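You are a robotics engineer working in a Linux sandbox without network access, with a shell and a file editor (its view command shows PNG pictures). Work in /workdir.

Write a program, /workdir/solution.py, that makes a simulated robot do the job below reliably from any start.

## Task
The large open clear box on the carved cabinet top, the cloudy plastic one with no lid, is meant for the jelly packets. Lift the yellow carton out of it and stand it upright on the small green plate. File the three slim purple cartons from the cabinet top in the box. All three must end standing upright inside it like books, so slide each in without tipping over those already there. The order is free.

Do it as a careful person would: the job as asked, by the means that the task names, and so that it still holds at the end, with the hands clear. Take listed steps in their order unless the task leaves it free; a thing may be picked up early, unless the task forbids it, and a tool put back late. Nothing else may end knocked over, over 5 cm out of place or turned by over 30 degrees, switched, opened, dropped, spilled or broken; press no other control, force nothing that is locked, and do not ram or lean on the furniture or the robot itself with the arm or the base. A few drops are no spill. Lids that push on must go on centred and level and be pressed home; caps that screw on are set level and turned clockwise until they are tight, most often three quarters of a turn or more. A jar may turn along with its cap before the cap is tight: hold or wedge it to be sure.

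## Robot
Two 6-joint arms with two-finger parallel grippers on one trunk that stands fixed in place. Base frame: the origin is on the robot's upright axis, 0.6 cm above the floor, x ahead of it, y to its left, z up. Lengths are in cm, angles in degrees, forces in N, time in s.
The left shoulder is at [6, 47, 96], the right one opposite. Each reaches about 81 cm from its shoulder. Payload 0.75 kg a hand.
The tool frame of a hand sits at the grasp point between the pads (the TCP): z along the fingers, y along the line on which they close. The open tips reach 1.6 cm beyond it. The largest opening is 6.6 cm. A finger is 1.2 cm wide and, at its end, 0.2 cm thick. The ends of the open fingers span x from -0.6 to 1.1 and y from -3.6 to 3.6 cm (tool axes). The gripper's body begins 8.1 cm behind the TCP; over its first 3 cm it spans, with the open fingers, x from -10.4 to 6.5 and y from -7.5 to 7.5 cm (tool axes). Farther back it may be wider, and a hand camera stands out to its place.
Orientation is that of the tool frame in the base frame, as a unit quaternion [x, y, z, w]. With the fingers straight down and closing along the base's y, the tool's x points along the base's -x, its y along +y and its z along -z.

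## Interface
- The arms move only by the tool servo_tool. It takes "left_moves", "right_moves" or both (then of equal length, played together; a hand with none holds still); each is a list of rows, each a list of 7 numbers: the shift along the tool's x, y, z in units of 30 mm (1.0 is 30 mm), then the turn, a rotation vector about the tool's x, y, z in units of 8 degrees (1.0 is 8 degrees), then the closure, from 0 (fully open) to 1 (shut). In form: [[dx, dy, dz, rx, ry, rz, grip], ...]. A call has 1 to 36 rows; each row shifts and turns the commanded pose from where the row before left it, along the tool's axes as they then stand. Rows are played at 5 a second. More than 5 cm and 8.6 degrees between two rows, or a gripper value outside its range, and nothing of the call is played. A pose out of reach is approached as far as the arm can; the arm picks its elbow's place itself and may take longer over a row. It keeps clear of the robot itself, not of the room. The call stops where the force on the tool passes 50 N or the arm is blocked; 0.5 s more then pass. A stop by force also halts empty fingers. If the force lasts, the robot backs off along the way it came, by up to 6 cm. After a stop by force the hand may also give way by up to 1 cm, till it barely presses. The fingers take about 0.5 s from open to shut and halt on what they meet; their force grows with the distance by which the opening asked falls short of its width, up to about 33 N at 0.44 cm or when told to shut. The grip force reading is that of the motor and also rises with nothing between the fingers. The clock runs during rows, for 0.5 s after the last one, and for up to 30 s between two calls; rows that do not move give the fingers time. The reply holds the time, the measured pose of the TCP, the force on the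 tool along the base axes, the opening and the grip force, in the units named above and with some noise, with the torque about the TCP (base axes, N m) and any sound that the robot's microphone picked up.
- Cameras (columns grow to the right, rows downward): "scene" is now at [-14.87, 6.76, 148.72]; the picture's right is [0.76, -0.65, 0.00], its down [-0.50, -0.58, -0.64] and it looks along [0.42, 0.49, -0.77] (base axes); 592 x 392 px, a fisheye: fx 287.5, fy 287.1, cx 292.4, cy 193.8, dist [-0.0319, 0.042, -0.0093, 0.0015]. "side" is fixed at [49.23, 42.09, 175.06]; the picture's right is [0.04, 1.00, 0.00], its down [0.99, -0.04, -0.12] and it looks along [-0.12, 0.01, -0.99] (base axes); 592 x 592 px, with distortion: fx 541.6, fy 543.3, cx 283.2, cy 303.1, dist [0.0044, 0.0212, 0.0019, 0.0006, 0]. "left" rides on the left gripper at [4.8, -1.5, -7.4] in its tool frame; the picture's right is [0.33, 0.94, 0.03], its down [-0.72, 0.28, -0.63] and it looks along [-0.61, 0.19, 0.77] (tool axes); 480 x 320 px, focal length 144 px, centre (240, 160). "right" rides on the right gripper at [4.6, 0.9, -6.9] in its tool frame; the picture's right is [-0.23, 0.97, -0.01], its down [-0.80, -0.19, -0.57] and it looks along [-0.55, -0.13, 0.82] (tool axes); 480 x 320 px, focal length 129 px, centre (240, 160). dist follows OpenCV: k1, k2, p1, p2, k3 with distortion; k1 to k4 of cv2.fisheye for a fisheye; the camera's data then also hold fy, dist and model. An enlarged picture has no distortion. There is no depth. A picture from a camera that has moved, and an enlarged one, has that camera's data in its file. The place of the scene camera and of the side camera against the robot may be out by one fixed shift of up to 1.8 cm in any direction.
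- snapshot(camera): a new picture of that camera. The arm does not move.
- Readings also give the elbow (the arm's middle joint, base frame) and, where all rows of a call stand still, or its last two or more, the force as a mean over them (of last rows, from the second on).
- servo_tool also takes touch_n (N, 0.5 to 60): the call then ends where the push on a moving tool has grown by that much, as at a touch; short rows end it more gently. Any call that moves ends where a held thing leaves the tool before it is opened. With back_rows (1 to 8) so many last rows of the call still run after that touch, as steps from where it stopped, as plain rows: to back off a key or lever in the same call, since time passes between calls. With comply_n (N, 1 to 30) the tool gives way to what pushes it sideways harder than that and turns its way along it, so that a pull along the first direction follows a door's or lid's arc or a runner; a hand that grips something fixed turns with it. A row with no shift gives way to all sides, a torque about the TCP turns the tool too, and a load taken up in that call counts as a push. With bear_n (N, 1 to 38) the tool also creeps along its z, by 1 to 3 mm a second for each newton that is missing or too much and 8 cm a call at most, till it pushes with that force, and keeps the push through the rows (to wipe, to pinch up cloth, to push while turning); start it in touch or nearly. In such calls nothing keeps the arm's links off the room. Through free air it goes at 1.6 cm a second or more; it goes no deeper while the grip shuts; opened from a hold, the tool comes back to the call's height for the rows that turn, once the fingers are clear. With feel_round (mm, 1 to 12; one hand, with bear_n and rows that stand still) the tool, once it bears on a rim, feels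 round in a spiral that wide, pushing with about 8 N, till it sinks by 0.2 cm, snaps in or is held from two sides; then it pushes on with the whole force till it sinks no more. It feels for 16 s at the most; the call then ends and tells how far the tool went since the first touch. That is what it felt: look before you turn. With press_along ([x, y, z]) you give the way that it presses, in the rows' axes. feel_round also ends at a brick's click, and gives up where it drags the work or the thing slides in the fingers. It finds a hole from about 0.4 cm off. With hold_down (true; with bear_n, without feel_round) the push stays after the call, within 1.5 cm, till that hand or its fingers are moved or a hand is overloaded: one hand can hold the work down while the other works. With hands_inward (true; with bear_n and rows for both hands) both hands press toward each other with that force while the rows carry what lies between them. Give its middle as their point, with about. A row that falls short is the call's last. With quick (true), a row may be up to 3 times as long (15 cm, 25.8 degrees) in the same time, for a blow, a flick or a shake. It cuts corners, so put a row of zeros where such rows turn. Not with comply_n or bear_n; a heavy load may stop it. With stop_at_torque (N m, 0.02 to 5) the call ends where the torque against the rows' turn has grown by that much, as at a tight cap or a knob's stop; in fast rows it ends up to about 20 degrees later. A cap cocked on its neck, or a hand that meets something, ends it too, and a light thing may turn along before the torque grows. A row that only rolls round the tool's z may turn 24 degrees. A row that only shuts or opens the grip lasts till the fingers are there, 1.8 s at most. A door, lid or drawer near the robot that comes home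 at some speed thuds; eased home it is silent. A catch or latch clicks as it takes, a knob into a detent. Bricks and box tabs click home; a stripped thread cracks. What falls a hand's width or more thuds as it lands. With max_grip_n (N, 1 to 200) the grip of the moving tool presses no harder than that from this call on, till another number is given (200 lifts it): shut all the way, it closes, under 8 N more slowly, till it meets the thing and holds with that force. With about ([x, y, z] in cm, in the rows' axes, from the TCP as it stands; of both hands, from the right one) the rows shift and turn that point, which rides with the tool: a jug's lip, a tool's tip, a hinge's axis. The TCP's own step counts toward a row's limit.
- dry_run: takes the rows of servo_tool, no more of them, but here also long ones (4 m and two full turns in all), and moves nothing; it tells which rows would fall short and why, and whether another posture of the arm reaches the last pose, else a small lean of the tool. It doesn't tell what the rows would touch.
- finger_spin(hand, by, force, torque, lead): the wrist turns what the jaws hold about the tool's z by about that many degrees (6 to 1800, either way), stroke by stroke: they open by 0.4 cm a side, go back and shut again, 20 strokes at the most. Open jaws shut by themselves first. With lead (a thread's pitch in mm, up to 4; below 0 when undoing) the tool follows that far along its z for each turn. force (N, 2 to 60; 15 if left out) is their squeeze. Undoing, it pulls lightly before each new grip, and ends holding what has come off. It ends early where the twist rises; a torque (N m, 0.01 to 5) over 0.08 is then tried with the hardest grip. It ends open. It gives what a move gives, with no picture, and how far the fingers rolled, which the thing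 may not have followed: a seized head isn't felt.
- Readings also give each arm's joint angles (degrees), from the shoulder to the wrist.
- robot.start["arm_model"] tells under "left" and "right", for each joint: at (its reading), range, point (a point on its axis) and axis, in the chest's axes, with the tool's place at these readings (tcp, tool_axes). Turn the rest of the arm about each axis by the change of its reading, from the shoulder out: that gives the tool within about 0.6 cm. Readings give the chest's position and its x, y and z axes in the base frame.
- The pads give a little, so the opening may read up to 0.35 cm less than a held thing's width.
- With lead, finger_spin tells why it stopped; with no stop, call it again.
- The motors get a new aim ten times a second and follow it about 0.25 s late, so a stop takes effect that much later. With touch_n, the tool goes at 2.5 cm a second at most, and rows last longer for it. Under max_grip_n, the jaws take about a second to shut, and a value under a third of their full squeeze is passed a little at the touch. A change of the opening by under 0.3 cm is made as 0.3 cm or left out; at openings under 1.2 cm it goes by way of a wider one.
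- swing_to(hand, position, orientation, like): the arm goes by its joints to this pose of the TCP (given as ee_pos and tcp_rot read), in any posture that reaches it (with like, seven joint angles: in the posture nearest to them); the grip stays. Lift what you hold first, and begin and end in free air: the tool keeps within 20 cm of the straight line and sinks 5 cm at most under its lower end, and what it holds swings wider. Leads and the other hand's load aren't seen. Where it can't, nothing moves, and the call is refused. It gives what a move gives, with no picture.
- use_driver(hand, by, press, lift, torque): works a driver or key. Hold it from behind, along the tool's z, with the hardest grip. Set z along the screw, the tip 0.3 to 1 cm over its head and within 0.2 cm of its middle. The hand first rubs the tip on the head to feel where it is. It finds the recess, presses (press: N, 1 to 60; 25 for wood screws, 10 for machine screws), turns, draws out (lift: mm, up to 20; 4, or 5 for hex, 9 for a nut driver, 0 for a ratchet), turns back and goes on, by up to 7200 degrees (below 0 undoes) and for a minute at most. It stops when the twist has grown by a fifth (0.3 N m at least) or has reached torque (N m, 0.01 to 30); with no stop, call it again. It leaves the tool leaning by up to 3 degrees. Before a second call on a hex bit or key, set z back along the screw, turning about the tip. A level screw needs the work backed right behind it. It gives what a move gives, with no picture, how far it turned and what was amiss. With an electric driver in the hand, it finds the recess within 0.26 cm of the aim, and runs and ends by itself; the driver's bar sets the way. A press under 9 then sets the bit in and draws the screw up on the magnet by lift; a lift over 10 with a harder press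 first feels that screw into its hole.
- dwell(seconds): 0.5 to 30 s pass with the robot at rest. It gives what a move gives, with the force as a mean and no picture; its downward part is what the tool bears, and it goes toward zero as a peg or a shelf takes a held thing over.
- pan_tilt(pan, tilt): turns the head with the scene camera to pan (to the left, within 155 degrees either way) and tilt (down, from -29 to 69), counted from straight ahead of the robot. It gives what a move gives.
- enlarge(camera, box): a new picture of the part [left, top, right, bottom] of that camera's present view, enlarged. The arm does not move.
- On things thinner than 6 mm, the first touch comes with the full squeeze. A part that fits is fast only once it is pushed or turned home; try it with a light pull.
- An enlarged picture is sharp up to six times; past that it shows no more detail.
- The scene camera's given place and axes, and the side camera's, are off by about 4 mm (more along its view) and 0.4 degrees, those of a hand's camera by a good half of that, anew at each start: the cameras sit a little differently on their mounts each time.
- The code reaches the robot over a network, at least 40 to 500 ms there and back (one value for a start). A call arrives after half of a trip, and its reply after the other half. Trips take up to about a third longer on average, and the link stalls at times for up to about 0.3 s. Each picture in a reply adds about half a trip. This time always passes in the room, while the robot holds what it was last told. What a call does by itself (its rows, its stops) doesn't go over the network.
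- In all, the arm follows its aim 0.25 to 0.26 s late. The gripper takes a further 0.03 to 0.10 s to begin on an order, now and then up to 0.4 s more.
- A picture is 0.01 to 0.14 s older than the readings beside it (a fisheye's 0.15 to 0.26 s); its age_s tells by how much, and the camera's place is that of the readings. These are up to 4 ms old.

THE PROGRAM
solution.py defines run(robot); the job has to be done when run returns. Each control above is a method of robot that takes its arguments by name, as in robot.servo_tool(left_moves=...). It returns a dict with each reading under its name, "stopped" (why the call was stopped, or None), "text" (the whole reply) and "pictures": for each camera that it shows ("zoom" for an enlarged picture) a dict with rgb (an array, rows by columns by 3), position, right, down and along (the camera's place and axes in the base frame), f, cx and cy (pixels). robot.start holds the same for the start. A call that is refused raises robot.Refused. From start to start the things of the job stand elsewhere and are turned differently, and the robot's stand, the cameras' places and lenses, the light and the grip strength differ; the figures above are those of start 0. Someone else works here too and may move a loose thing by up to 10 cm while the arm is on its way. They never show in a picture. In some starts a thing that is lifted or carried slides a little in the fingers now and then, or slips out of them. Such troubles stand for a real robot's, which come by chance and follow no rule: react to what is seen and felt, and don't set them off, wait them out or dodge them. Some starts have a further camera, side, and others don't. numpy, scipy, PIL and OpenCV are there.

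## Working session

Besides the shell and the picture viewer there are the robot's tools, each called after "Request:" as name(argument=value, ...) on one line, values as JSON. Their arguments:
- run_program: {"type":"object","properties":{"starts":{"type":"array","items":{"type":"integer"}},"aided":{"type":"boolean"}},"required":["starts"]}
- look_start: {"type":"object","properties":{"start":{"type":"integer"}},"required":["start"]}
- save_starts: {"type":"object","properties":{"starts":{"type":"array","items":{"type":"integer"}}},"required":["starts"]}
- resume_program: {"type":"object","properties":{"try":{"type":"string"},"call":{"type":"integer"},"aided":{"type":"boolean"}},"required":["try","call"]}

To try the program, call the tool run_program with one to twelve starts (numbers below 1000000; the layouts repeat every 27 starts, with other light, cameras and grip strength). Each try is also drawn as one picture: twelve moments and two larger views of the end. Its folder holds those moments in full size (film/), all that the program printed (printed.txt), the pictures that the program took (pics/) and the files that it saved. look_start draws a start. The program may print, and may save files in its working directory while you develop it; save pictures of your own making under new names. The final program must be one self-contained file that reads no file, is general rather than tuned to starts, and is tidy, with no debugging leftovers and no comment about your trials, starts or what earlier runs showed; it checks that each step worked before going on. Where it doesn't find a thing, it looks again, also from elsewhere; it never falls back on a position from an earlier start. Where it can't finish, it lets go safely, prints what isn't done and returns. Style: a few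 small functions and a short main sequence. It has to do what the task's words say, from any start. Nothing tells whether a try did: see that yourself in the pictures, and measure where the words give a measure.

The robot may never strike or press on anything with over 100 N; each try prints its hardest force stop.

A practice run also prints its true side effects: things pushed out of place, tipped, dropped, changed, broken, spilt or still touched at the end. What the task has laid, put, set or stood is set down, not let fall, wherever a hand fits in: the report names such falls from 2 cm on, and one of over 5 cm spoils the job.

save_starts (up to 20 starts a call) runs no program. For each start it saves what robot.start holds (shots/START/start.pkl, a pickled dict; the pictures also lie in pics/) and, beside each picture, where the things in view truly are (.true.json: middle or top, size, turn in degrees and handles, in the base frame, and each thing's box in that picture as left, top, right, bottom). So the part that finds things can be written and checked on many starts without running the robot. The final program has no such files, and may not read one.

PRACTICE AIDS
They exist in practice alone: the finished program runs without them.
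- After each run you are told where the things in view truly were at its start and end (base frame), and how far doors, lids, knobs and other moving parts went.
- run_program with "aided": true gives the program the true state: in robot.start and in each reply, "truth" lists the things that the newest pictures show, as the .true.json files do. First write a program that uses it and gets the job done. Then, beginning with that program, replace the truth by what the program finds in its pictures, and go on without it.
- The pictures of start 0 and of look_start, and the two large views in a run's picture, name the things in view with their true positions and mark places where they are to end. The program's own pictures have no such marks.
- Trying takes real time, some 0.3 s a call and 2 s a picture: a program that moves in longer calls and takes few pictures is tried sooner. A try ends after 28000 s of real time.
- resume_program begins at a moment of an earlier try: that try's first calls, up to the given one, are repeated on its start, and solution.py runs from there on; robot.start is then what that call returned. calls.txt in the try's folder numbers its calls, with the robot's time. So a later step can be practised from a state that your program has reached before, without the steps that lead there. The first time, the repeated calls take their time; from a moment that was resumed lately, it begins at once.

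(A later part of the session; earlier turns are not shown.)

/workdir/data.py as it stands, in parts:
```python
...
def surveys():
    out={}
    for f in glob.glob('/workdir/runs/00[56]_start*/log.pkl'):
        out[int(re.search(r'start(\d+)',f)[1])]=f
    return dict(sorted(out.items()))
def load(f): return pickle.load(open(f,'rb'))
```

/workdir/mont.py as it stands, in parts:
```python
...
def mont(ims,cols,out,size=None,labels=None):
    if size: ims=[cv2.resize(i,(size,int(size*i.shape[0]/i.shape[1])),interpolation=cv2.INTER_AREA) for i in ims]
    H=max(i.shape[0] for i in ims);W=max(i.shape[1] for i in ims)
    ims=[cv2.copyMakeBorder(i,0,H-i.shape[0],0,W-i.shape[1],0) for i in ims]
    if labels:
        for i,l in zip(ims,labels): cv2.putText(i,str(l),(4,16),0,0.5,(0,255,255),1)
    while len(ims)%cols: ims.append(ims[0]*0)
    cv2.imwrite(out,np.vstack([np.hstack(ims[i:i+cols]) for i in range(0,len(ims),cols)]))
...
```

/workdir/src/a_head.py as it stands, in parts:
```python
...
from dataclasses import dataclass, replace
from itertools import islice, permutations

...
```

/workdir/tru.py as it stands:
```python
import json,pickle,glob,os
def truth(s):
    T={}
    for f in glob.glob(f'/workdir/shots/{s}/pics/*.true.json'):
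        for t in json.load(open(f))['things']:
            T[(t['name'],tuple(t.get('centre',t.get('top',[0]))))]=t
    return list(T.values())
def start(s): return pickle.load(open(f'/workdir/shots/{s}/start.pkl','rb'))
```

```bash
cd /workdir && cat src/c_room.py src/d_arm.py src/e_plan.py
```

```text
class Room:
    """The cabinet top, the wall behind it and the bystanders on it.

    Its own frame has x along the back edge and y away from the wall."""

    def __init__(self, view, level, things):
        wood = ndimage.binary_opening(cv2.blur(view.colours["wood"], (3, 3)) > 0.4, iterations=2)
        parts, _ = ndimage.label(wood)
        cabinet = np.isin(parts, parts[view.cover(things, 3) & wood])
        self.pose = back_edge(view, cabinet, level)
        along = self.local(view.onto(np.argwhere(cabinet)[:, ::-1], level))[:, 0]
        plan = self.local(np.vstack([thing.corners() for thing in things]))
        self.ends = max(along.min(), plan[:, 0].min() - 25), min(along.max(), plan[:, 0].max() + 25)
        self.sure = plan[:, 0].min(), plan[:, 0].max(), plan[:, 1].max()
        self.origin = np.array([self.ends[0] - 10, -4, 0])
        self.distances = self.distance_map(view, things)

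    def local(self, points):
        return (points - self.pose[:3, 3]) @ self.pose[:3, :3]

    def from_bystanders(self, points):
        cells = np.moveaxis(self.local(points) - self.origin, -1, 0)
        return ndimage.map_coordinates(self.distances, cells, order=1, cval=50.0)

    def distance_map(self, view, things):
        """The distance from each cubic cm over the top to the nearest that the picture doesn't show to be free."""
        shape = (int(np.ptp(self.ends)) + 20, 56, 42)
        local = grid(*map(np.arange, shape)) + self.origin
        pixels = view.project(carry(self.pose, local))
        against_wall = (self.local(view.onto(pixels, self.pose[2, 3]))[:, 1] < -3).reshape(shape)
        x, y, z = local.T.reshape(3, *shape)
        known = view.cover(things, 1.0) | (view.colours["purple"] > 0.5) | own_body(view)

        def shows(mask, grain):
            return sample(ndimage.binary_opening(mask & ~known, iterations=grain) * 1.0, pixels).reshape(shape) > 0.5

        unclear = shows(cv2.blur(view.colours["wood"], (3, 3)) < 0.35, 3)
        solid = np.cumprod(ndimage.grey_closing(unclear, (1, 1, 7), mode="nearest")
                           & np.maximum.accumulate(unclear, axis=2), axis=2) > 0
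        dark = shows(view.colours["wall"] < 0.3, 2) & against_wall & (z >= 12) & (z <= TALLEST)
        solid |= (dark.sum(2) >= 3)[..., None] & (y < 9)
        solid &= (x > self.ends[0] + 3) & (x < self.ends[1] - 3) & (y > 3) & (y < max(self.sure[2], 26)) & (z <= TALLEST)
        return ndimage.distance_transform_edt(~solid) - 0.5 if solid.any() else np.full(shape, 50.0)


def back_edge(view, cabinet, level):
    """The frame of the straight line that bounds the cabinet's pixels on the far side."""
    columns = np.flatnonzero(cabinet.any(0))
    if len(columns) < 100:
        raise Trouble("the cabinet top is not in view")
    border = view.onto(np.column_stack([columns, cabinet.argmax(0)[columns]]), level)
    starts, ends = (border[::8][index] for index in np.triu_indices(len(border[::8]), 4))
    normals = unit(np.cross(ends - starts, UP))
    ahead = border @ normals.T - (starts * normals).sum(1)
    best = ((abs(ahead) < 0.6).sum(0) - 0.7 * ((ahead < -1.5) & (ahead > -25)).sum(0)).argmax()
    return upright(border[abs(ahead[:, best]) < 0.6].mean(0), bearing(normals[best]) - 90)


def own_body(view):
    """The pixels of the robot's platform and of all the black that hangs together with it."""
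    deck = view.cover([replace(DECK, size=DECK.size * [1, 1, 0])], 0.5)
    parts, _ = ndimage.label(ndimage.binary_opening(view.colours["robot"] > 0.5, iterations=2))
    return deck | ndimage.binary_dilation(np.isin(parts, parts[deck & (parts > 0)]), iterations=4)


# ---------------------------------------------------------------- arms

def tool_turn(yaw, roll, pitch):
    """The hand's orientation: fingers down and leaning ahead by pitch, with the hand camera behind them."""
    return Rotation.from_euler("ZXY", np.stack(np.broadcast_arrays(yaw, roll, 180 - pitch), -1), degrees=True)


def tool_angles(pose):
    yaw, roll, pitch = Rotation.from_matrix(pose[:3, :3]).as_euler("ZXY", degrees=True)
    return np.array([yaw, roll, wrap(180 - pitch)])


def raised(pose, height):
    return frame(height * UP) @ pose


class Arm:
    """One arm: pose is where its hand is read to be, aim is where it was told to be."""

    def __init__(self, robot, side):
        self.robot, self.side, self.closure, self.load = robot, side, 0.0, None
        model, picture = robot.start["arm_model"][side], robot.start["pictures"][side]
        joints = np.array([*model["point"], model["tcp"]])[[1, 3, 5, 7]]
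        self.shoulder = joints[0] + robot.start["chest position"]
        self.upper, self.fore, self.hand = norm(np.diff(joints, axis=0))
        self.rest = frame(self.shoulder + [26, 0, 26], tool_turn(0, 0, 30))
        self.read(robot.start)
        self.aim = self.pose
        camera = carry(np.linalg.inv(self.pose), (picture["position"] - 0.9 * np.array(picture["along"]))[None])[0]
        rail = grid([-1.2, 1.2], np.linspace(-6.5, 6.5, 5), [-9.2], [1.3])
        self.body = np.vstack([rail, [*camera, 1.3], [-8.2, 0, -12, 2.8], [0, 0, -14, 3.5], [0, 0, -20, 4]])

    def read(self, reply):
        self.pose = frame(reply[f"{self.side}_ee_pos"], Rotation.from_quat(reply[f"{self.side}_tcp_rot"]))
        self.opening, self.lift = reply[f"{self.side}_opening"], reply[f"{self.side}_wrist_force"][2]

    def wrist(self, poses):
        return poses[..., :3, 3] - self.hand * poses[..., :3, 2] - self.shoulder

    def spare_reach(self, poses):
        """How much farther out the wrist could go; the upper arm can't sink quite to the level."""
        wrist, lowest = self.wrist(poses), np.radians(12)
        stretched = np.sqrt(np.maximum((self.upper + self.fore - 1.2) ** 2 - wrist[..., 2] ** 2, 0))
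        drop = np.maximum(self.upper * np.sin(lowest) - wrist[..., 2], 0)
        bent = self.upper * np.cos(lowest) + np.sqrt(np.maximum(self.fore ** 2 - drop ** 2, 0))
        return np.minimum(stretched, bent) - norm(wrist[..., :2])

    def twist(self, poses):
        """About how far the wrist is rolled from its middle."""
        return wrap(bearing(poses[..., :3, 1]) - 90 - bearing(self.wrist(poses)))

    def leaned(self, pose):
        """The pose leaned toward the shoulder, about the foot of the load, as far as the reach asks."""
        pivot = pose[:3, 3] if self.load is None else carry(pose, self.load).mean(0)
        poses = about(pivot, np.outer(np.arange(0, 60, 0.5), unit(np.cross(self.wrist(pose), UP)))) @ pose
        return poses[np.minimum(self.spare_reach(poses), 0).argmax()]

    def play(self, rows, **options):
        rows = [[*map(float, row), self.closure] for row in rows]
        for first in range(0, len(rows), 36):
            reply = self.robot.servo_tool(**{f"{self.side}_moves": rows[first:first + 36]}, **options)
            self.read(reply)
            off = np.linalg.inv(self.pose) @ self.aim
            dbg("  mv", self.side[0], len(rows), self.pose[:3, 3], "lag", self.pose[:3, 3] - self.aim[:3, 3], "F", reply[f"{self.side}_wrist_force"], self.opening, reply["t"], reply["stopped"] or "", *[l for l in reply["text"].split("\n") if "short" in l or "ound" in l or "hear" in l])  #DBG
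            if reply["stopped"] or norm(off[:3, 3]) > 5 or norm(turn_of(off)) > 12:
                self.aim = self.pose
                raise Trouble(f"the {self.side} arm stopped: {reply['stopped'] or 'it fell short'}")

    def follow(self, poses, stride):
        """Takes the aim through the poses in straight lines, by at most stride a row."""
        rows = []
        for pose in poses:
            step = np.linalg.inv(self.aim) @ pose
            shift, turn = step[:3, 3], turn_of(step)
            count = int(np.ceil(max(norm(shift) / stride, norm(turn) / 8) - 1e-3))
            rows += [[*spin(-turn * done / count).apply(shift) / count / 3, *turn / count / 8] for done in range(count)]
            self.aim = pose
        self.play(rows + [np.zeros(6)])

    def steer(self, goal, stride=1.5, rough=0.0, tries=4):
        """Goes straight to the goal, and aims past it until the soft joints have brought the hand there."""
        for _ in range(tries):
            shift, turn = goal[:3, 3] - self.pose[:3, 3], turn_of(goal @ np.linalg.inv(self.pose))
            self.follow([frame(shift) @ about(self.aim[:3, 3], turn) @ self.aim], stride)
            miss = goal[:3, 3] - self.pose[:3, 3]
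            if abs(miss @ goal[:3, 1]) < 0.2 + rough and norm(miss) < 0.45 + 3 * rough:
                return

    def open(self, width):
        self.closure, self.load = float(np.clip(1 - width / FULL_OPENING, 0, 1)), None
        self.play([np.zeros(6)])

    def shut(self):
        self.closure = 1.0
        self.play([np.zeros(6)] * 2, max_grip_n=GRIP_FORCE)

    def look(self):
        return View(self.robot.snapshot(camera=self.side)["pictures"][self.side])


# ---------------------------------------------------------------- planning

PITCHES = np.arange(-10.0, 56, 5)
ROLLS = np.arange(-20.0, 21, 4)
RELAY_COST = 6


def grasp_of(carton, pitch, roll=0.0):
    """The hand's pose in the carton's frame; a leaning hand takes hold nearer its own end."""
    back, depth = 0.3 * carton.size[0] * np.sin(np.radians(pitch)), 0.7 + 0.1 * carton.size[2]
    return frame([-back, 0, -depth], tool_turn(0, roll, pitch))


def finger_balls(opening):
    """Balls (x, y, z, radius) along the outside of the wedge-shaped fingers."""
    along = np.array([0, 1.5, 3, 4.5, 6.5])
    return np.vstack([np.column_stack([x * (0.6 + 0.36 * along), y * (opening / 2 + 0.2 + 0.41 * along),
                                       1.6 - along, 0 * along]) for x, y in grid([-1, 1], [-1, 1])])


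def foot_of(carton):
    return grid([-0.5, 0, 0.5], [-0.5, 0.5], [-1]) * carton.size


def clearances(room, things, points, radii=0.0):
    """How far each set of balls stays from the things, from the wall and from the bystanders."""
    nearest = np.min([thing.distance(points) for thing in [DECK, *things]], axis=0)
    return [(gap - radii).min(-1) for gap in (nearest, room.local(points)[..., 1], room.from_bystanders(points))]


def short_of(wanted, value):
    return np.maximum(wanted - value, 0) ** 2


def hand_cost(arm, poses, opening, room, things):
    """How awkward each pose is for an arm: stretched, twisted or close to something; infinite if out of reach."""
    cost = np.full(len(poses), np.inf)
    able = (arm.spare_reach(poses) > 0) & (abs(arm.twist(poses)) < 150) & (norm(arm.wrist(poses)[:, :2]) > 12)
    poses = poses[able]
    if len(poses):
        forearm = arm.shoulder + 12 * UP + (arm.wrist(poses) - 12 * UP)[:, None] * [[0.85], [0.7]]
        balls = np.concatenate([carry(poses, arm.body[:, :3]), forearm], axis=1)
        near, wall, bystander = clearances(room, things, balls, np.append(arm.body[:, 3], [3.5, 3.5]))
        fingers = clearances(room, things, carry(poses, finger_balls(opening)[:, :3]))
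        cost[able] = (short_of(2, arm.spare_reach(poses)) / 4 + short_of(0, arm.spare_reach(raised(poses, 13))) / 8
                      + (arm.twist(poses) / 100) ** 4 + 2 * short_of(1.8, near) + 2 * short_of(2.5, wall)
                      + 0.5 * short_of(3.5, bystander) + 4 * short_of(0.8, fingers[0]) + 0.5 * short_of(2, fingers[2]))
    return cost


def pick_costs(arms, carton, stands, room, things, rolls=ROLLS):
    """The cost of taking a carton from each of the stands, by [arm, pitch, stand, roll]."""
    return np.array([[hand_cost(arm, (stands[:, None] @ grasp_of(carton, pitch, rolls)).reshape(-1, 4, 4),
                                carton.size[1] + 2, room, things).reshape(len(stands), len(rolls))
                      + (rolls / 7) ** 2 + ((pitch - 12) / 25) ** 2 + short_of(pitch, 35) / 150
                      for pitch in PITCHES] for arm in arms])


def place_costs(arms, carton, stands, room, things):
    """The cost of setting a carton down at each of the stands, by [arm, pitch, stand]."""
    return np.array([[hand_cost(arm, stands @ grasp_of(carton, pitch), carton.size[1] + 1, room, things)
                      for pitch in PITCHES] for arm in arms])


def both_ways(carton):
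    return upright(carton.top, carton.yaw + np.array([0, 180]))


def plate_stands(scene, carton):
    """Ways to stand on the plate's middle, and what each costs in room around the purple cartons."""
    top = np.append(scene.plate.top[:2], scene.level + FLOOR["plate"] + carton.size[2])
    stands = upright(top, np.arange(0.0, 360, 10))
    feet = carry(stands, foot_of(carton))
    return stands, sum((short_of(9, other.beside(feet).min(-1)) / 12 for other in scene.purple), np.zeros(len(stands)))


def slot_stands(scene, carton):
    """For each free place in the row of three: ways to stand there across the box, and what each costs in neatness."""
    box = scene.box
    filed = [other for other in scene.purple if other is not carton and box.holds(other)]
    places = sorted((other.top - box.top) @ box.pose[:3, 0] for other in filed)
    end = box.size[0] / 2 + carton.size[1] / 2
    taken = min(combinations((1, 2, 3), len(places)), key=lambda slots: norm((np.array(slots) - 2) * end / 2 - places))
    shift, skew, way = grid([-1.4, -0.7, 0, 0.7, 1.4], np.arange(-15, 16, 5), [90, 270]).T
    height = scene.level + FLOOR["box"] + carton.size[2] - box.top[2]
    options = []
    for slot in {1, 2, 3} - set(taken):
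        along = np.interp(slot, [0, *taken, 4], [-end, *places, end])
        stands = box.pose @ upright(np.column_stack(np.broadcast_arrays(along, shift, height)), way + skew)
        gap = clearances(scene.room, [box, *filed], carry(stands, foot_of(carton)))[0]
        options.append((stands, (skew / 6) ** 2 + (shift / 1.6) ** 2 + 4 * short_of(1.6, gap)))
    return options


def free_stands(scene, carton):
    """Ways to stand on the open cabinet top, each followed by its reverse, and what each costs in room."""
    room, (first, last, front) = scene.room, scene.room.sure
    x, y, yaw, way = grid(np.arange(first + 4, last - 4, 2.5), np.arange(front - 4, 6, -2.0),
                          np.arange(0, 180, 15), [0, 180]).T
    stands = room.pose @ upright(np.column_stack(np.broadcast_arrays(x, y, carton.size[2])), yaw + way)
    feet = carry(stands, foot_of(carton))
    gap = np.min([thing.beside(feet) for thing in [DECK, *scene.without(carton)]]
                 + [room.from_bystanders(feet + UP), room.local(feet)[..., 1]], axis=(0, 2))
    free = (gap > 2) & (room.local(feet)[..., 1].max(1) < front - 1) & (norm(stands[:, :3, 3] - carton.top) < 60)
    return stands[free], short_of(4.5, gap[free]) / 3


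def relay_costs(scene, carton, finishes):
    """Free stands, and for each finish the cost by [arm, pitch, stand] of setting down there and going on from there."""
    stands, extra = free_stands(scene, carton)
    others = scene.without(carton)
    down = place_costs(scene.arms, carton, stands, scene.room, others) + extra + RELAY_COST
    up = pick_costs(scene.arms, carton, stands, scene.room, others, np.zeros(1))[..., 0]
    onward = [(up + finish[..., None]).min((0, 1)).reshape(-1, 2).min(1).repeat(2) for finish in finishes]
    return stands, [down + cost for cost in onward]


def ways_on(scene, carton, holding):
    """For each goal of a carton the cheapest (cost, arm, pitch, stand), where holding is the cost by [arm, pitch]."""
    goals = [plate_stands(scene, carton)] if carton.kind == "yellow" else slot_stands(scene, carton)
    direct = [place_costs(scene.arms, carton, stands, scene.room, scene.without(carton)) + extra for stands, extra in goals]

    def cheapest(costs, stands):
        total = costs + holding[..., None]
        arm, pitch, stand = np.unravel_index(total.argmin(), total.shape)
        return total.min(), arm, pitch, stands[stand]

    ways = [cheapest(costs, stands) for costs, (stands, _) in zip(direct, goals)]
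    if max(way[0] for way in ways) > holding.min() + RELAY_COST:
        stands, relayed = relay_costs(scene, carton, [costs.min(2) for costs in direct])
        if len(stands):
            ways = [min(way, cheapest(costs, stands), key=lambda way: way[0]) for way, costs in zip(ways, relayed)]
    return ways


@dataclass
class Transfer:
    carton: Thing
    arm: Arm
    pitch: float
    roll: float
    stand: np.ndarray
    cost: float


def transfers(scene, carton):
    """The best first transfer of a carton toward each of its goals."""
    costs = pick_costs(scene.arms, carton, both_ways(carton), scene.room, scene.without(carton))
    for cost, arm, pitch, stand in ways_on(scene, carton, costs.min((2, 3))):
        way, roll = np.unravel_index(costs[arm, pitch].argmin(), costs.shape[2:])
        yield Transfer(replace(carton, yaw=carton.yaw + 180 * way), scene.arms[arm], PITCHES[pitch], ROLLS[roll], stand, cost)


def plan(scene, cartons):
    """The easiest transfer of those that together take the cartons to their goals most cheaply."""
    table = [list(transfers(scene, carton)) for carton in cartons]
    shares = ([row[goal] for row, goal in zip(table, order)] for order in permutations(range(len(table[0])), len(table)))
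    share = min(shares, key=lambda share: sum(min(transfer.cost, 1000) for transfer in share))
    dbg("plan", [[round(float(t.cost), 1) for t in row] for row in table])  #DBG
    transfer = min(share, key=lambda transfer: transfer.cost)
    if np.isinf(transfer.cost):
        raise Trouble(f"the {transfer.carton.kind} carton or its place is out of reach")
    return transfer


def route(scene, things, arm, goal):
    """Poses that lead up, across at the lowest height that clears everything, and down to the goal."""
    start = arm.aim
    first, last = tool_angles(start), tool_angles(goal)
    swing = bearing(arm.wrist(goal)) + arm.twist(goal) - bearing(arm.wrist(start)) - arm.twist(start)
    last[0] = first[0] + swing + wrap(last[0] - first[0] - swing)
    balls = np.vstack([arm.body, finger_balls(arm.opening)])
    if arm.load is not None:
        balls = np.vstack([balls, np.pad(arm.load, ((0, 0), (0, 1)))])
    best = None, -np.inf
    for rise in range(0, 27, 2):
        ends = np.array([start[:3, 3], goal[:3, 3]])
        ends[:, 2] = np.maximum(ends[:, 2], ends[:, 2].min() + rise)
        count = int(max(norm(ends[1] - ends[0]) / 3.6, norm(last - first) / 6.5)) + 2
        poses = frame(np.linspace(*ends, count), tool_turn(*np.linspace(first, last, count).T))
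        wall = clearances(scene.room, things, carry(poses, balls[:, :3]), balls[:, 3])[1]
        poses[:, :3, 3] += np.outer(np.maximum(np.linspace(*np.minimum(wall[[0, -1]], 5), count) - wall, 0),
                                    scene.room.pose[:3, 1])
        poses = np.array([arm.leaned(pose) for pose in poses])
        near, _, bystander = clearances(scene.room, things, carry(poses, balls[:, :3]), balls[:, 3])
        merit = min(near.min(), 4.5) + min(bystander.min(), 4.5) - 0.08 * rise
        if merit > best[1]:
            best = poses, merit
    return [*best[0], arm.leaned(goal)]
```

```bash
cd /workdir && cat src/f_job.py; cat e5.py; cat data.py; cat lib0.py; cat mont.py
```

```text
# ---------------------------------------------------------------- the scene

def around(place, radius):
    return lambda tops: norm(tops[:, :2] - place[:2]) < radius


class Scene:
    """What is known of the cabinet top, in the frame in which the hands are read."""

    def __init__(self, robot):
        self.robot, self.arms = robot, [Arm(robot, "left"), Arm(robot, "right")]
        self.shift, self.level, self.sizes = np.zeros(3), None, dict(USUAL)
        self.head = self.overview = self.room = self.box = self.plate = self.yellow = None
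        self.purple = []

    def without(self, carton=None):
        things = [self.box, self.plate, self.yellow, *self.purple]
        return [thing for thing in things if thing and not (carton and thing.top is carton.top)]

    def turn_head(self, pan):
        self.robot.pan_tilt(pan=float(pan), tilt=50)
        self.head = self.robot.snapshot(camera="scene")["pictures"]["scene"]

    def enlarge(self, angles, span, white=None):
        """The head camera's view around a direction; both are in radians from its axis."""
        middle = np.array([self.head["cx"], self.head["cy"]]) + np.multiply(angles, self.head["f"])
        corners = middle + np.outer([-1, 1], [1, 0.5]) * span * self.head["f"]
        box = np.clip(corners, 0, self.head["rgb"].shape[1::-1]).astype(int).ravel().tolist()
        return View(self.robot.enlarge(camera="scene", box=box)["pictures"]["zoom"], self.shift, white)

    def close_up(self, place, radius):
        local = self.overview.axes @ (place - self.overview.eye)
        angles = unit(local[:2]) * np.arctan2(norm(local[:2]), local[2])
        return self.enlarge(angles, radius / norm(local), self.overview.white)

    def face_work(self):
        """Turns the head to the yellow carton, and guesses the cabinet's height from how large the cartons look."""
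        heights, nearby = np.arange(56.0, 104, 4), around(np.array([45, 0]), 85)
        for pan in (10, 45, -30, 80, -65):
            self.turn_head(pan)
            found = find(self.enlarge([0, 0], 0.66), "yellow", USUAL["yellow"], heights, nearby, 0.05)
            if found:
                self.turn_head(bearing(found[0].top - self.head["position"]) * 0.85 + 0.15 * pan)
                self.overview = self.enlarge([0, 0], 0.66)
                purple = find(self.overview, "purple", USUAL["purple"], found[0].top[2] - np.arange(0, 12, 3), nearby, 0.05)
                if purple:
                    return self.take_measure(purple[0])
        raise Trouble("the cartons are not in view")

    def take_measure(self, carton):
        carton, _ = refine(self.close_up(carton.top - 4 * UP, 16), carton, 0.06)
        scale = (carton.size / USUAL["purple"])[[0, 0, 2]]
        self.sizes = {kind: size * scale for kind, size in USUAL.items()} | {"purple": carton.size}
        self.level = carton.top[2] - carton.size[2]
        self.rescale(1 / scale[1:].mean(), np.zeros(3))

    def rescale(self, factor, shift):
        """Stretches the scene about the head camera, which can't tell distances by itself, and shifts both."""
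        eye = self.overview.eye
        self.level = eye[2] + (self.level - eye[2]) * factor + shift[2]
        self.sizes = {kind: size * factor for kind, size in self.sizes.items()}
        self.shift, self.overview.eye, self.room = self.shift + shift, eye + shift, None

    def on_top(self, tops):
        if self.room is None:
            return norm(tops[:, :2] - self.overview.onto(self.overview.centre[None], self.level)[0, :2]) < 70
        x, y, _ = self.room.local(tops).T
        return (x > self.room.ends[0] - 15) & (x < self.room.ends[1] + 15) & (y > 0) & (y < self.room.sure[2] + 10)

    def gather(self, view):
        """Adds those things that the picture shows and that are still missing."""
        def seek(kind, floor=0.0, stretch=0.0, allowed=self.on_top):
            return find(view, kind, self.sizes[kind], [self.level + floor + self.sizes[kind][2]], allowed, stretch)

        self.yellow = self.yellow or next(iter(seek("yellow", FLOOR["box"])), None)
        self.box = self.box or next(iter(seek("box", stretch=0.02)), None)
        self.plate = self.plate or next(iter(seek("plate", stretch=0.04)), None)
        for carton in seek("purple"):
            if len(self.purple) < 3 and (view is self.overview or all(norm(carton.top - other.top) > 4 for other in self.purple)):
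                self.purple.append(carton)

    def survey(self, fresh=True):
        """Finds everything anew in the head camera's view; the arms should be at rest."""
        if fresh:
            self.overview = self.enlarge([0, 0], 0.66)
        self.box, self.plate, self.yellow, self.purple = None, None, None, []
        self.gather(self.overview)
        if not self.without():
            raise Trouble("nothing of the job is in view")
        for carton in filter(None, [self.yellow, *self.purple]):
            floor = sum(FLOOR[base.kind] for base in (self.box, self.plate) if base and base.holds(carton))
            carton.top = self.overview.onto(self.overview.project(carton.top)[None], self.level + floor + carton.size[2])[0]
        self.room = Room(self.overview, self.level, self.without())
        dbg_scene(self)  #DBG

    def missing(self):
        found = {"the box": self.box, "the plate": self.plate, "the yellow carton": self.yellow,
                 "a purple carton": len(self.purple) == 3}
        return [name for name, thing in found.items() if not thing]

    def look_round(self):
        """Looks for what the head camera doesn't show with the hand cameras, from over the cabinet's front."""
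        first, last = self.room.ends
        for x in np.linspace(last - 20, first + 20, 4):
            place = carry(self.room.pose, np.array([[x, 24, TALLEST + 6]]))[0]
            arm = min(self.arms, key=lambda arm: norm(place - arm.shoulder))
            pose = frame(place, tool_turn(bearing(place - arm.shoulder), 0, 0))
            if self.missing() and arm.spare_reach(pose) > -8 and norm(arm.wrist(pose)[:2]) > 20:
                travel(self, arm, pose)
                self.gather(arm.look())
                travel(self, arm, arm.rest)

    def left_to_do(self):
        """The cartons to move next: the yellow one until it is on the plate, then the purple ones outside the box."""
        if self.yellow and self.plate and norm(self.yellow.top[:2] - self.plate.top[:2]) > 2.5:
            return [self.yellow]
        if not self.box or (self.yellow and self.box.holds(self.yellow)):
            return []
        return [carton for carton in self.purple if not self.box.holds(carton)]

    def changed(self, view, place, carried):
        """Whether wood has come or gone near a place since the survey, apart from the robot and what it has carried."""
        points = grid(np.arange(-20, 20, 0.4), np.arange(-20, 20, 0.4), [0]).reshape(100, 100, 3) + [*place[:2], self.level]
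        before, now = (ndimage.uniform_filter(seen.match("wood", points), 2) for seen in (self.overview, view))
        masked = sum(sample((seen.cover(carried, 2.5) | own_body(seen)) * 1.0, seen.project(points), 1.0)
                     + ndimage.maximum_filter(seen.match("robot", points), 3) for seen in (self.overview, view)) > 0.4
        change = ndimage.binary_opening((abs(before - now) > 0.7) & ~masked, np.ones((2, 2)))
        dbg("changed", change.sum())  #DBG
        return change.sum() > 25


# ---------------------------------------------------------------- handling

def travel(scene, arm, goal, carried=None):
    arm.follow(route(scene, scene.without(carried), arm, goal), 4.8)


def sight(arm, carton, radius, rise):
    """Finds a carton near its known place with the hand camera.

    Gives it and the turn by which the hand truly stands off its reading."""
    view, tcp = arm.look(), arm.pose[:3, 3]
    heights = carton.top[2] + np.arange(-rise, rise + 0.1, 1.0)
    best = None, None, 1.0
    for guess in islice(search(view, carton.kind, carton.size, heights, around(carton.top, radius)), 4):
        swing = wrap(2 * (guess.yaw - carton.yaw)) / 2

        def model(by):
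            return about(tcp, -by[3:]) @ upright(guess.top + by[:3], carton.yaw + swing), carton.size

        by, found, hidden = fit(view, carton.kind, model, [2, 2, 2, 3, 3, 8], (0.9, 0.6, 0.35, 0.2))
        quality = likeness(view, carton.kind, carton.size, model(by)[0]) + found / max(1 - hidden, 0.3)
        quality -= 0.03 * norm(guess.top + by[:3] - carton.top)
        dbg("  sight", guess.top + by[:3] - carton.top, swing - by[5], by[3:5], "q", quality, found, hidden)  #DBG
        if quality > best[2]:
            swing -= by[5]
            offset = np.append(by[3:5], np.clip(-0.8 * swing, -4, 4))
            top = carry(about(tcp, offset[2] * UP - by[5] * UP), (guess.top + by[:3])[None])[0]
            best = replace(carton, top=top, yaw=carton.yaw + swing + offset[2]), offset, quality
    if best[0] is None:
        raise Trouble(f"the {carton.kind} carton is not where it was")
    dbg_sight(best[0], best[1])  #DBG
    return best[:2]


def gauge(scene):
    """Settles the scene's true distance from the head camera by looking at the yellow carton with a hand camera too."""
    for height, doubt in ((20, 9), (9, 3)):
        carton = scene.yellow
        if carton is None:
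            raise Trouble("the yellow carton is not in view")
        arm = min(scene.arms, key=lambda arm: norm(carton.top - arm.shoulder))
        ahead = unit(unit((carton.top - arm.shoulder) * [1, 1, 0]) - scene.room.pose[:3, 1])
        travel(scene, arm, frame(carton.top + height * UP - (3 + 0.5 * height) * ahead, tool_turn(bearing(ahead), 0, 15)))
        seen, offset = sight(arm, carton, doubt + 4, doubt)
        view = scene.close_up(carton.top, 16)
        camera = carry(about(arm.pose[:3, 3], offset) @ arm.pose, arm.body[-4:-3, :3])[0]
        baseline, apparent = camera - view.eye, carton.top - view.eye - (seen.top - camera)
        factor = baseline @ apparent / (apparent @ apparent)
        scene.rescale(factor, baseline - factor * apparent)
        dbg("gauge", factor, scene.shift, scene.level, scene.sizes["purple"], scene.sizes["yellow"])  #DBG
        scene.survey(fresh=False)
    travel(scene, arm, arm.rest)


def pick(scene, transfer):
    """Takes hold of the carton and lifts it clear of the box's rim."""
    arm, carton = transfer.arm, transfer.carton
    grasp = grasp_of(carton, transfer.pitch, transfer.roll)
    standoff = spin([transfer.roll, 0, 0]).apply([-1 - 5 * np.sin(np.radians(transfer.pitch)), 0, 7])
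    arm.closure = float(max(1 - (carton.size[1] + 2.2 + 0.07 * abs(transfer.roll)) / FULL_OPENING, 0))
    travel(scene, arm, carton.pose @ frame(standoff) @ grasp)
    for _ in range(3):
        seen, offset = sight(arm, carton, 3.5, 2)
        if norm(seen.top - transfer.carton.top) > 3 or abs(wrap(seen.yaw - transfer.carton.yaw)) > 12:
            raise Trouble(f"the {carton.kind} carton has been moved")
        goal = seen.pose @ grasp
        goal = about(goal[:3, 3], -offset) @ goal
        if norm(seen.top - carton.top) < 1.5:
            break
        carton = seen
        arm.steer(arm.leaned(frame(seen.pose[:3, :3] @ standoff) @ goal), rough=0.3)
    arm.steer(arm.leaned(frame(seen.pose[:3, :3] @ standoff * 0.68) @ goal))
    arm.steer(goal)
    dbg_look(arm)  #DBG
    arm.shut()
    arm.load = carry(np.linalg.inv(grasp_of(carton, transfer.pitch)), foot_of(carton))
    check_hold(arm, carton)
    dbg_look(arm)  #DBG
    height = scene.sizes["box"][2] + 4
    arm.follow([arm.leaned(raised(goal, rise)) for rise in np.linspace(2, height, 8)], 2.5)
    check_hold(arm, carton)
    dbg_look(arm)  #DBG


def check_hold(arm, carton):
    if not -0.7 < arm.opening - carton.size[1] < 1.2:
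        arm.load = None
        raise Trouble(f"the {arm.side} hand doesn't hold the {carton.kind} carton")


def carry_over(scene, transfer):
    """Carries the carton to above its stand, a new one if things have been moved.

    Gives the hand's pose that will put it on the stand, from how the head camera sees it hang."""
    arm, carton, stand = transfer.arm, transfer.carton, transfer.stand
    grasp = grasp_of(carton, transfer.pitch)
    for _ in range(4):
        over_box = scene.box.beside(stand[:3, 3]) < 0
        travel(scene, arm, raised(stand @ grasp, 4 + scene.box.size[2] * over_box), carton)
        check_hold(arm, carton)
        hanging = arm.pose @ np.linalg.inv(grasp)
        view = scene.close_up(stand[:3, 3] - 2 * UP, 24)
        dbg_look(arm)  #DBG
        if not scene.changed(view, stand[:3, 3], [carton, replace(carton, top=hanging[:3, 3], yaw=bearing(hanging[:3, 0]))]):
            return stand @ np.linalg.inv(seen_hanging(view, carton, hanging)) @ arm.pose
        travel(scene, arm, arm.rest, carton)
        scene.survey()
        if not (scene.box and scene.plate):
            raise Trouble("the box or the plate is out of sight")
        holding = np.where(np.outer([other is arm for other in scene.arms], PITCHES == transfer.pitch), 0, np.inf)
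        cost, _, _, stand = min(ways_on(scene, carton, holding), key=lambda way: way[0])
        if np.isinf(cost):
            break
    raise Trouble(f"there is no place for the {carton.kind} carton")


def seen_hanging(view, carton, expected):
    """The pose of a held carton as the picture shows it, or the expected one if too little of it shows."""
    def model(by):
        return expected @ frame(by[:3], spin(by[3:])), carton.size

    by, found, hidden = fit(view, carton.kind, model, [0.3, 0.6, 0.5, 3, 3, 2], (1.6, 0.9, 0.5, 0.25))
    dbg("  hanging", by, found, hidden)  #DBG
    dbg_hang(expected, model(by)[0], carton)  #DBG
    return model(by)[0] if found > max(0.25, 0.5 * (1 - hidden)) else expected


def set_down(scene, arm, carton, goal):
    """Lowers the carton until it bears on its stand, lets go and draws the hand straight up."""
    height = arm.pose[2, 3] - goal[2, 3]
    arm.steer(arm.leaned(raised(goal, height - 1.5)), rough=0.1)
    free = arm.lift
    for rise in np.arange(height - 6, 2.4, -4.0):
        arm.steer(arm.leaned(raised(goal, rise)), tries=1)
        free = arm.lift
    arm.steer(arm.leaned(raised(goal, 1.2)), tries=1)
    while arm.lift < free + 3:
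        if arm.pose[2, 3] < goal[2, 3] - 3:
            raise Trouble(f"nothing bears the {carton.kind} carton")
        arm.follow([raised(arm.aim, -0.55)], 1)
    dbg("  contact", arm.pose[:3, 3] - goal[:3, 3])  #DBG
    dbg_look(arm)  #DBG
    arm.follow([raised(arm.aim, 0.6 * max(arm.pose[2, 3] - arm.aim[2, 3], 0))], 2)
    arm.open(carton.size[1] + (1.4 if scene.box.beside(goal[:3, 3]) < 0 else 2.4))
    start = arm.pose
    arm.follow([arm.leaned(raised(start, rise)) for rise in np.arange(1.5, 11, 1.5)], 2.5)


def rise_to_rest(arm):
    arm.follow([arm.leaned(frame([-2, 0, 10]) @ arm.aim), arm.rest], 4.8)


def run(robot):
    scene = Scene(robot)
    for arm in scene.arms:
        rise_to_rest(arm)
    scene.face_work()
    scene.survey(fresh=False)
    gauge(scene)
    for _ in range(12):
        scene.survey()
        cartons = scene.left_to_do()
        if not cartons:
            break
        transfer = plan(scene, cartons)
        dbg("TRANSFER", transfer.carton.kind, transfer.carton.top, transfer.carton.yaw, transfer.arm.side, transfer.pitch, transfer.roll, "to", transfer.stand[:3, 3], bearing(transfer.stand[:3, 0]), transfer.cost)  #DBG
        try:
            pick(scene, transfer)
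            set_down(scene, transfer.arm, transfer.carton, carry_over(scene, transfer))
        except Trouble as trouble:
            print("TROUBLE", trouble)
        travel(scene, transfer.arm, transfer.arm.rest)
    print("missing", scene.missing(), "left", len(scene.left_to_do()))
import sys
exec(''.join(open(f'src/{n}.py').read() for n in('a_head','b_see','c_room','d_arm','e_plan','f_job')))
from data import *
from tru import truth,start
import time
np.set_printoptions(precision=1,suppress=True,linewidth=200)
dbg=dbg_scene=lambda *a:None
class Rb: pass
for s,f in surveys().items():
    if sys.argv[1:] and str(s) not in sys.argv[1:]:continue
    L=load(f);l=[l for l in L if l[0]=='wide'][0];T=truth(s%27)
    rb=Rb();rb.start=start(s%27);sc=Scene(rb)
    g=lambda n:[t for t in T if t['name'].startswith(n) and len(t['size'])==3]
    j=g('jelly')[0];sc.level=j['foot_top_z'][0];k=np.array(j['size'])[[0,0,2]]/USUAL['purple'][[0,0,2]]
    sc.sizes={a:b*k for a,b in USUAL.items()};sc.overview=View(l[2]);t0=time.time();sc.survey(False);t1=time.time()
    sc.rescale(1,np.append(g('dried')[0]['centre'][:2]-sc.yellow.top[:2],0));sc.survey(False)
    out=[f'{s} {sc.missing()} q{min(t.quality for t in sc.purple):.2f} {sc.box.quality:.2f} {sc.plate.quality:.2f} {t1-t0:.1f}s'];tm=0
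    for i in range(10):
        c=sc.left_to_do()
        if not c:break
        t0=time.time()
        try:t=plan(sc,c)
        except Trouble as e: out.append(str(e));break
        tm=max(tm,time.time()-t0)
        th=[x for x in sc.without() if x.top is t.carton.top][0]
        th.top=t.stand[:3,3].copy();th.yaw=bearing(t.stand[:3,0])
        w='B%+.0f'%(wrap(2*(th.yaw-sc.box.yaw-90))/2) if sc.box.holds(th) else 'P' if sc.plate.holds(th) else 'R(%.0f,%.0f)'%tuple(th.top[:2])
        out.append(f'{th.kind[0]}{t.arm.side[0].upper()} p{t.pitch:.0f} r{t.roll:.0f} {w} c{t.cost:.1f}')
    print(' | '.join(out),f'{tm:.1f}s')
import pickle,glob,re
def surveys():
    out={}
    for f in glob.glob('/workdir/runs/00[56]_start*/log.pkl'):
        out[int(re.search(r'start(\d+)',f)[1])]=f
    return dict(sorted(out.items()))
def load(f): return pickle.load(open(f,'rb'))
import numpy as np, pickle, time, os, sys
from scipy.spatial.transform import Rotation as R
LOG=[]
def pose(r,h): return np.array(r[h+'_ee_pos']),R.from_quat(r[h+'_tcp_rot'])
def rows(p0,R0,p1,R1,g,step=3.0,ang=7):
    rv=(R0.inv()*R1).as_rotvec()
    n=max(1,int(np.ceil(max(np.linalg.norm(p1-p0)/step,np.degrees(np.linalg.norm(rv))/ang))))
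    out=[];Rc=R0
    for i in range(n):
        out.append([*(Rc.inv().apply((p1-p0)/n)/3),*(np.degrees(rv)/n/8),g]);Rc=Rc*R.from_rotvec(rv/n)
    return [[float(x) for x in r] for r in out]
def ori(yaw,pitch=0,roll=0):
    return R.from_euler('ZXY',[yaw,roll,180-pitch],degrees=True)
class B:
    def __init__(s,robot): s.robot=robot;s.r=robot.start;s.g={'left':0,'right':0}
    def go(s,h,p,Rt,step=3.,still=0,quiet=False,**k):
        p=np.array(p,float)
        rr=rows(*pose(s.r,h),p,Rt,s.g[h],step)+[[0]*6+[s.g[h]]]*still
        s.r=r=s.robot.servo_tool(**{h+'_moves':rr},**k)
        if not quiet:s.say(h,p,Rt)
    def say(s,h,p,Rt):
        r=s.r;pm,Rm=pose(r,h)
        print(h[0],np.round(p,1),'err',(pm-p).round(2),'F',r[h+'_wrist_force'],r[h+'_opening'],r[h+'_grasp_force'],r['stopped'],r['t'])
    def rel(s,h,d,n=1,still=0,**k):
        p,Rt=pose(s.r,h)
        s.r=s.robot.servo_tool(**{h+'_moves':[[*map(float,Rt.inv().apply(d)/3/n),0,0,0,s.g[h]]]*n+[[0]*6+[s.g[h]]]*still},**k)
        s.say(h,p,Rt)
    def grip(s,h,g,**k):
        s.g[h]=g;s.rel(h,[0,0,0],**k)
    def snap(s,c,tag=''):
        r=s.robot.snapshot(camera=c);LOG.append((tag,c,r['pictures'][c],{k:v for k,v in s.r.items() if k!='pictures'},r.get('truth')));return r['pictures'][c]
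    def zoom(s,c,box,tag=''):
        r=s.robot.enlarge(camera=c,box=[int(b) for b in box]);LOG.append((tag,c,r['pictures']['zoom'],{k:v for k,v in s.r.items() if k!='pictures'},r.get('truth')));return r['pictures']['zoom']
    def at(s,cam,X,rad,tag='',c='scene'):
        q=np.array([cam['right'],cam['down'],cam['along']])@(np.array(X)-cam['position'])
        th=np.arctan2(np.hypot(*q[:2]),q[2])
        if c=='side':th=np.tan(th)
        uv=q[:2]/np.hypot(*q[:2])*th*cam['f']+[cam['cx'],cam['cy']]
        r=rad/np.linalg.norm(q)*cam['f']
        return s.zoom(c,[*(uv-r),*(uv+r)],tag)
import sys,cv2,numpy as np
def mont(ims,cols,out,size=None,labels=None):
    if size: ims=[cv2.resize(i,(size,int(size*i.shape[0]/i.shape[1])),interpolation=cv2.INTER_AREA) for i in ims]
    H=max(i.shape[0] for i in ims);W=max(i.shape[1] for i in ims)
    ims=[cv2.copyMakeBorder(i,0,H-i.shape[0],0,W-i.shape[1],0) for i in ims]
    if labels:
        for i,l in zip(ims,labels): cv2.putText(i,str(l),(4,16),0,0.5,(0,255,255),1)
    while len(ims)%cols: ims.append(ims[0]*0)
    cv2.imwrite(out,np.vstack([np.hstack(ims[i:i+cols]) for i in range(0,len(ims),cols)]))
if __name__=='__main__':
    cols=int(sys.argv[1]);size=int(sys.argv[2])
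    mont([cv2.imread(f) for f in sys.argv[3:]],cols,'/workdir/tmp/m.png',size or None,[f.split('/')[-1] for f in sys.argv[3:]])
```

```bash
cd /workdir && sed -i 's/from itertools import islice, permutations/from itertools import combinations, islice, permutations/' src/a_head.py && time python3 e5.py
```

```text
0 [] q1.72 1.88 2.00 2.6s | yL p10 r0 P c0.0 | pL p10 r0 B+0 c0.1 | pL p15 r0 B+0 c0.1 | pL p5 r0 B+0 c0.5 0.2s
1 [] q1.67 1.87 2.00 2.8s | yL p30 r-4 P c1.1 | pL p10 r0 B+0 c1.0 | pR p30 r0 B+0 c1.5 | pR p10 r-12 B+0 c5.3 1.1s
2 [] q1.69 1.70 2.00 2.5s | yL p20 r0 P c0.3 | pL p5 r-4 B-0 c0.9 | pL p40 r-4 B-0 c2.8 | pR p45 r0 B-0 c6.5 0.5s
3 [] q1.63 1.51 1.35 2.7s | yL p20 r0 P c0.2 | pL p20 r0 B+0 c0.2 | pL p15 r0 B+0 c0.7 | pL p15 r0 B+0 c0.9 0.2s
4 [] q1.79 1.86 2.00 3.1s | yL p25 r-4 P c1.0 | pR p10 r0 B+0 c0.3 | pR p10 r0 B+0 c0.4 | pL p10 r0 B+0 c0.7 0.4s
5 [] q1.88 1.82 2.00 2.4s | yL p25 r0 P c0.5 | pL p5 r0 B+0 c0.4 | pR p30 r0 B+0 c1.9 | pR p50 r0 B+0 c6.1 1.0s
6 [] q1.79 1.46 1.60 2.5s | yL p25 r0 P c0.3 | pL p20 r0 B+0 c0.9 | pL p20 r0 B+0 c0.9 | pL p45 r-4 B+0 c3.9 0.2s
7 [] q1.83 1.86 2.00 2.5s | yL p15 r0 P c0.5 | pL p20 r4 B+0 c0.9 | pR p35 r0 B+5 c4.5 | the purple carton or its place is out of reach 0.5s
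8 [] q1.84 1.48 1.68 3.2s | yL p20 r0 P c0.2 | pR p35 r0 B-0 c3.7 | pL p20 r0 B-0 c4.0 | pR p10 r0 R(32,2) c6.7 | pL p15 r0 B-0 c0.7 1.4s
9 [] q1.80 1.86 1.98 2.7s | yL p35 r-4 P c2.1 | pR p10 r0 B+0 c0.1 | pR p20 r0 B+0 c0.2 | pL p25 r0 B+0 c1.0 0.5s
10 [] q1.73 1.71 2.00 2.2s | yL p45 r-4 P c3.9 | pR p25 r0 B+0 c0.5 | pR p10 r4 B+0 c1.5 | pL p30 r0 B+0 c2.1 0.4s
11 [] q1.80 1.80 1.73 2.5s | yL p30 r-4 P c1.0 | pL p15 r0 B+0 c1.4 | pR p25 r0 B-5 c1.8 | pR p35 r0 B+0 c2.4 0.6s
12 [] q1.83 1.76 2.00 2.5s | yR p35 r0 R(53,-2) c9.5 | yL p35 r-4 P c1.3 | pR p15 r0 B+0 c0.1 | pR p5 r0 B+0 c0.2 | pR p0 r0 B+0 c0.6 0.2s
13 [] q1.91 1.81 2.00 2.5s | yL p10 r0 P c0.1 | pL p0 r-4 B+0 c0.6 | pR p45 r0 B+0 c4.7 | pL p50 r0 B+0 c17.0 0.5s
14 [] q1.87 1.87 2.00 2.8s | yL p40 r-4 P c1.9 | pR p10 r0 B+0 c0.1 | pR p5 r0 B+0 c0.6 | pL p25 r-8 B+0 c4.3 0.6s
16 [] q1.66 1.50 1.00 2.6s | yL p10 r0 P c0.0 | pL p15 r0 B+0 c0.1 | pL p10 r0 B+0 c0.4 | pL p5 r4 B+0 c4.1 0.2s
17 [] q1.88 1.88 1.78 2.6s | yL p10 r0 P c0.0 | pL p5 r0 B+0 c0.1 | pL p25 r12 B+0 c5.5 | pR p10 r0 R(43,-6) c7.3 | pL p20 r0 B+0 c0.9 1.2s
18 [] q1.83 1.87 2.00 2.7s | yL p20 r0 P c0.2 | pL p5 r0 B+0 c0.1 | pR p15 r0 B+0 c1.6 | pR p35 r0 B+0 c2.4 0.7s
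20 [] q1.67 1.58 1.94 3.1s | yL p10 r0 P c0.1 | pL p0 r0 B+0 c0.4 | pR p10 r0 B+0 c0.9 | pR p25 r0 B+10 c5.1 0.7s
21 [] q1.86 1.69 1.99 2.5s | yL p10 r0 P c0.0 | pL p-5 r0 B+0 c0.5 | pR p25 r0 R(48,1) c6.8 | pL p20 r0 B+0 c0.2 | pR p25 r0 R(48,1) c7.3 | pL p20 r0 B+0 c0.8 0.8s
22 [] q1.79 1.70 2.00 2.4s | yL p25 r0 P c0.3 | pL p10 r-4 B-0 c0.9 | pR p15 r-4 R(47,-1) c8.3 | pL p30 r0 B-0 c0.6 | pR p15 r0 R(48,-4) c12.2 | pL p40 r0 B-10 c5.5 1.1s
25 [] q1.40 1.79 2.00 2.3s | yL p50 r-16 P c10.5 | pR p20 r0 B+0 c0.2 | pR p5 r0 B+0 c0.3 | pL p40 r-8 B+0 c6.5 0.4s
26 [] q1.78 1.85 2.00 2.6s | the yellow carton or its place is out of reach 0.0s
43 [] q1.65 1.46 1.01 2.7s | yL p10 r0 P c0.0 | pL p15 r0 B+0 c0.1 | pL p5 r0 B+0 c0.3 | pL p5 r4 B+0 c4.2 0.2s
real	2m35.926s
user	2m46.220s
sys	0m0.412s
```

```bash
cd /workdir && python3 -c "
from tru import *
for s in (7,26,13,25):
    print(s)
    for t in truth(s):
        print('  ',t['name'],t['centre'],t['size'],t.get('yaw'))
"; cat tru.py
```

```text
7
   dried mango box [50.4, 4.9, 70.7] [10.1, 3.7, 15.5] 173.0
   small plate [58.4, 30.4, 63.4] [13.8, 13.8, 1.9] 85.0
   jelly powder box [60.7, 20.6, 67.8] [7.4, 2.8, 10.7] 12.0
import json,pickle,glob,os
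def truth(s):
    T={}
    for f in glob.glob(f'/workdir/shots/{s}/pics/*.true.json'):
        for t in json.load(open(f))['things']:
            T[(t['name'],tuple(t.get('centre',t.get('top',[0]))))]=t
    return list(T.values())
def start(s): return pickle.load(open(f'/workdir/shots/{s}/start.pkl','rb'))Traceback (most recent call last):
  File "<string>", line 6, in <module>
    print('  ',t['name'],t['centre'],t['size'],t.get('yaw'))
                         ~^^^^^^^^^^
KeyError: 'centre'
```

```bash
cd /workdir && python3 -c "
from tru import *
for s in (7,26,13,25):
    print(s)
    for t in truth(s):
        print('  ',t['name'],t.get('centre',t.get('top')),t['size'],t.get('yaw'))
"
```

```text
7
   dried mango box [50.4, 4.9, 70.7] [10.1, 3.7, 15.5] 173.0
   small plate [58.4, 30.4, 63.4] [13.8, 13.8, 1.9] 85.0
   jelly powder box [60.7, 20.6, 67.8] [7.4, 2.8, 10.7] 12.0
   food box [50.4, 4.9, 62.9] [19.2, 13.6] -97.0
   jelly powder box [57.6, -24.4, 67.8] [7.4, 2.8, 10.7] 157.0
   jelly powder box [53.5, -13.0, 67.8] [7.4, 2.8, 10.7] 21.0
   food box [50.4, 4.9, 68.1] [19.7, 14.2, 11.3] -97.0
   vase [47.9, -38.7, 72.2] [9.4, 9.4, 19.5] -157.0
   soy sauce bottle [58.7, -43.0, 73.0] [5.1, 5.1, 21.0] -78.0
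26
   dried mango box [50.5, -10.2, 68.0] [10.6, 3.9, 14.7] 175.0
   small plate [55.8, 26.6, 61.1] [15.0, 15.0, 1.8] 67.0
   jelly powder box [50.6, 6.3, 65.3] [7.7, 2.9, 10.1] 54.0
   food box [50.5, -10.2, 60.6] [20.0, 14.3] -95.0
   jelly powder box [58.5, -39.0, 65.3] [7.7, 2.9, 10.1] 75.0
   jelly powder box [47.5, -38.7, 65.3] [7.7, 2.9, 10.1] -122.0
   food box [50.5, -10.2, 65.6] [20.6, 14.8, 10.7] -95.0
   vase [45.0, -58.8, 69.5] [9.8, 9.8, 18.5] 179.0
13
   dried mango box [51.5, 12.2, 81.5] [11.8, 4.3, 17.6] -176.0
   small plate [53.5, 44.3, 73.3] [16.2, 16.2, 2.1] -65.0
   jelly powder box [54.0, 29.1, 78.3] [8.5, 3.2, 12.1] 20.0
   jelly powder box [55.6, -25.9, 78.3] [8.5, 3.2, 12.1] 23.0
   jelly powder box [59.6, -6.9, 78.3] [8.5, 3.2, 12.1] 136.0
   food box [51.5, 12.2, 78.6] [22.9, 16.5, 12.8] -86.0
25
   dried mango box [54.5, -9.1, 80.2] [11.5, 4.2, 17.6] 173.0
   small plate [64.3, 22.5, 72.0] [15.7, 15.7, 2.1] 0.0
   jelly powder box [57.6, 7.6, 77.0] [8.4, 3.1, 12.1] 177.0
   jelly powder box [59.9, -35.0, 77.0] [8.4, 3.1, 12.1] -105.0
   jelly powder box [50.2, -30.8, 77.0] [8.4, 3.1, 12.1] -172.0
   food box [54.5, -9.1, 77.3] [22.4, 16.1, 12.8] -97.0
```

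```bash
cd /workdir && python3 -c "
from tru import *
m=start(26)['arm_model']['left']
for k,v in m.items(): print(k,v)
from data import *
import cv2
ims=[]
for s in (26,7):
    L=load(surveys()[s]);l=[l for l in L if l[0]=='wide'][0]
    ims.append(l[2]['rgb'][...,::-1].copy()); ims.append(start(s)['pictures']['side']['rgb'][...,::-1].copy())
from mont import mont
mont(ims,2,'tmp/m.png')
"
```

```text
at [46.51, 33.46, 0.0, 73.64, 0.08, 73.82, 46.37]
range [[-175.0, 175.0], [-104.0, 70.0], [0.0, 0.0], [2.0, 178.0], [-175.0, 175.0], [-105.0, 126.0], [-175.0, 175.0]]
point [[6.0, 47.0, -4.8], [6.0, 47.0, 0.0], [6.0, 47.0, 0.0], [20.8, 31.39, 21.74], [33.96, 17.53, 15.86], [40.53, 10.59, 12.92], [40.41, 10.7, 2.45]]
axis [[0.0, 0.0, -1.0], [0.7255, 0.6882, 0.0], [0.0, 0.0, 0.0], [0.7255, 0.6882, 0.0], [-0.6578, 0.6935, 0.294], [0.7252, 0.6885, -0.0014], [0.0121, -0.0107, 0.9999]]
slides [False, False, False, False, False, False, False]
tcp [40.3, 10.8, -7.05]
tool_axes [[-0.9999, 0.0012, 0.0113], [0.0013, 0.9999, 0.0106], [-0.0113, 0.0107, -0.9999]]
```

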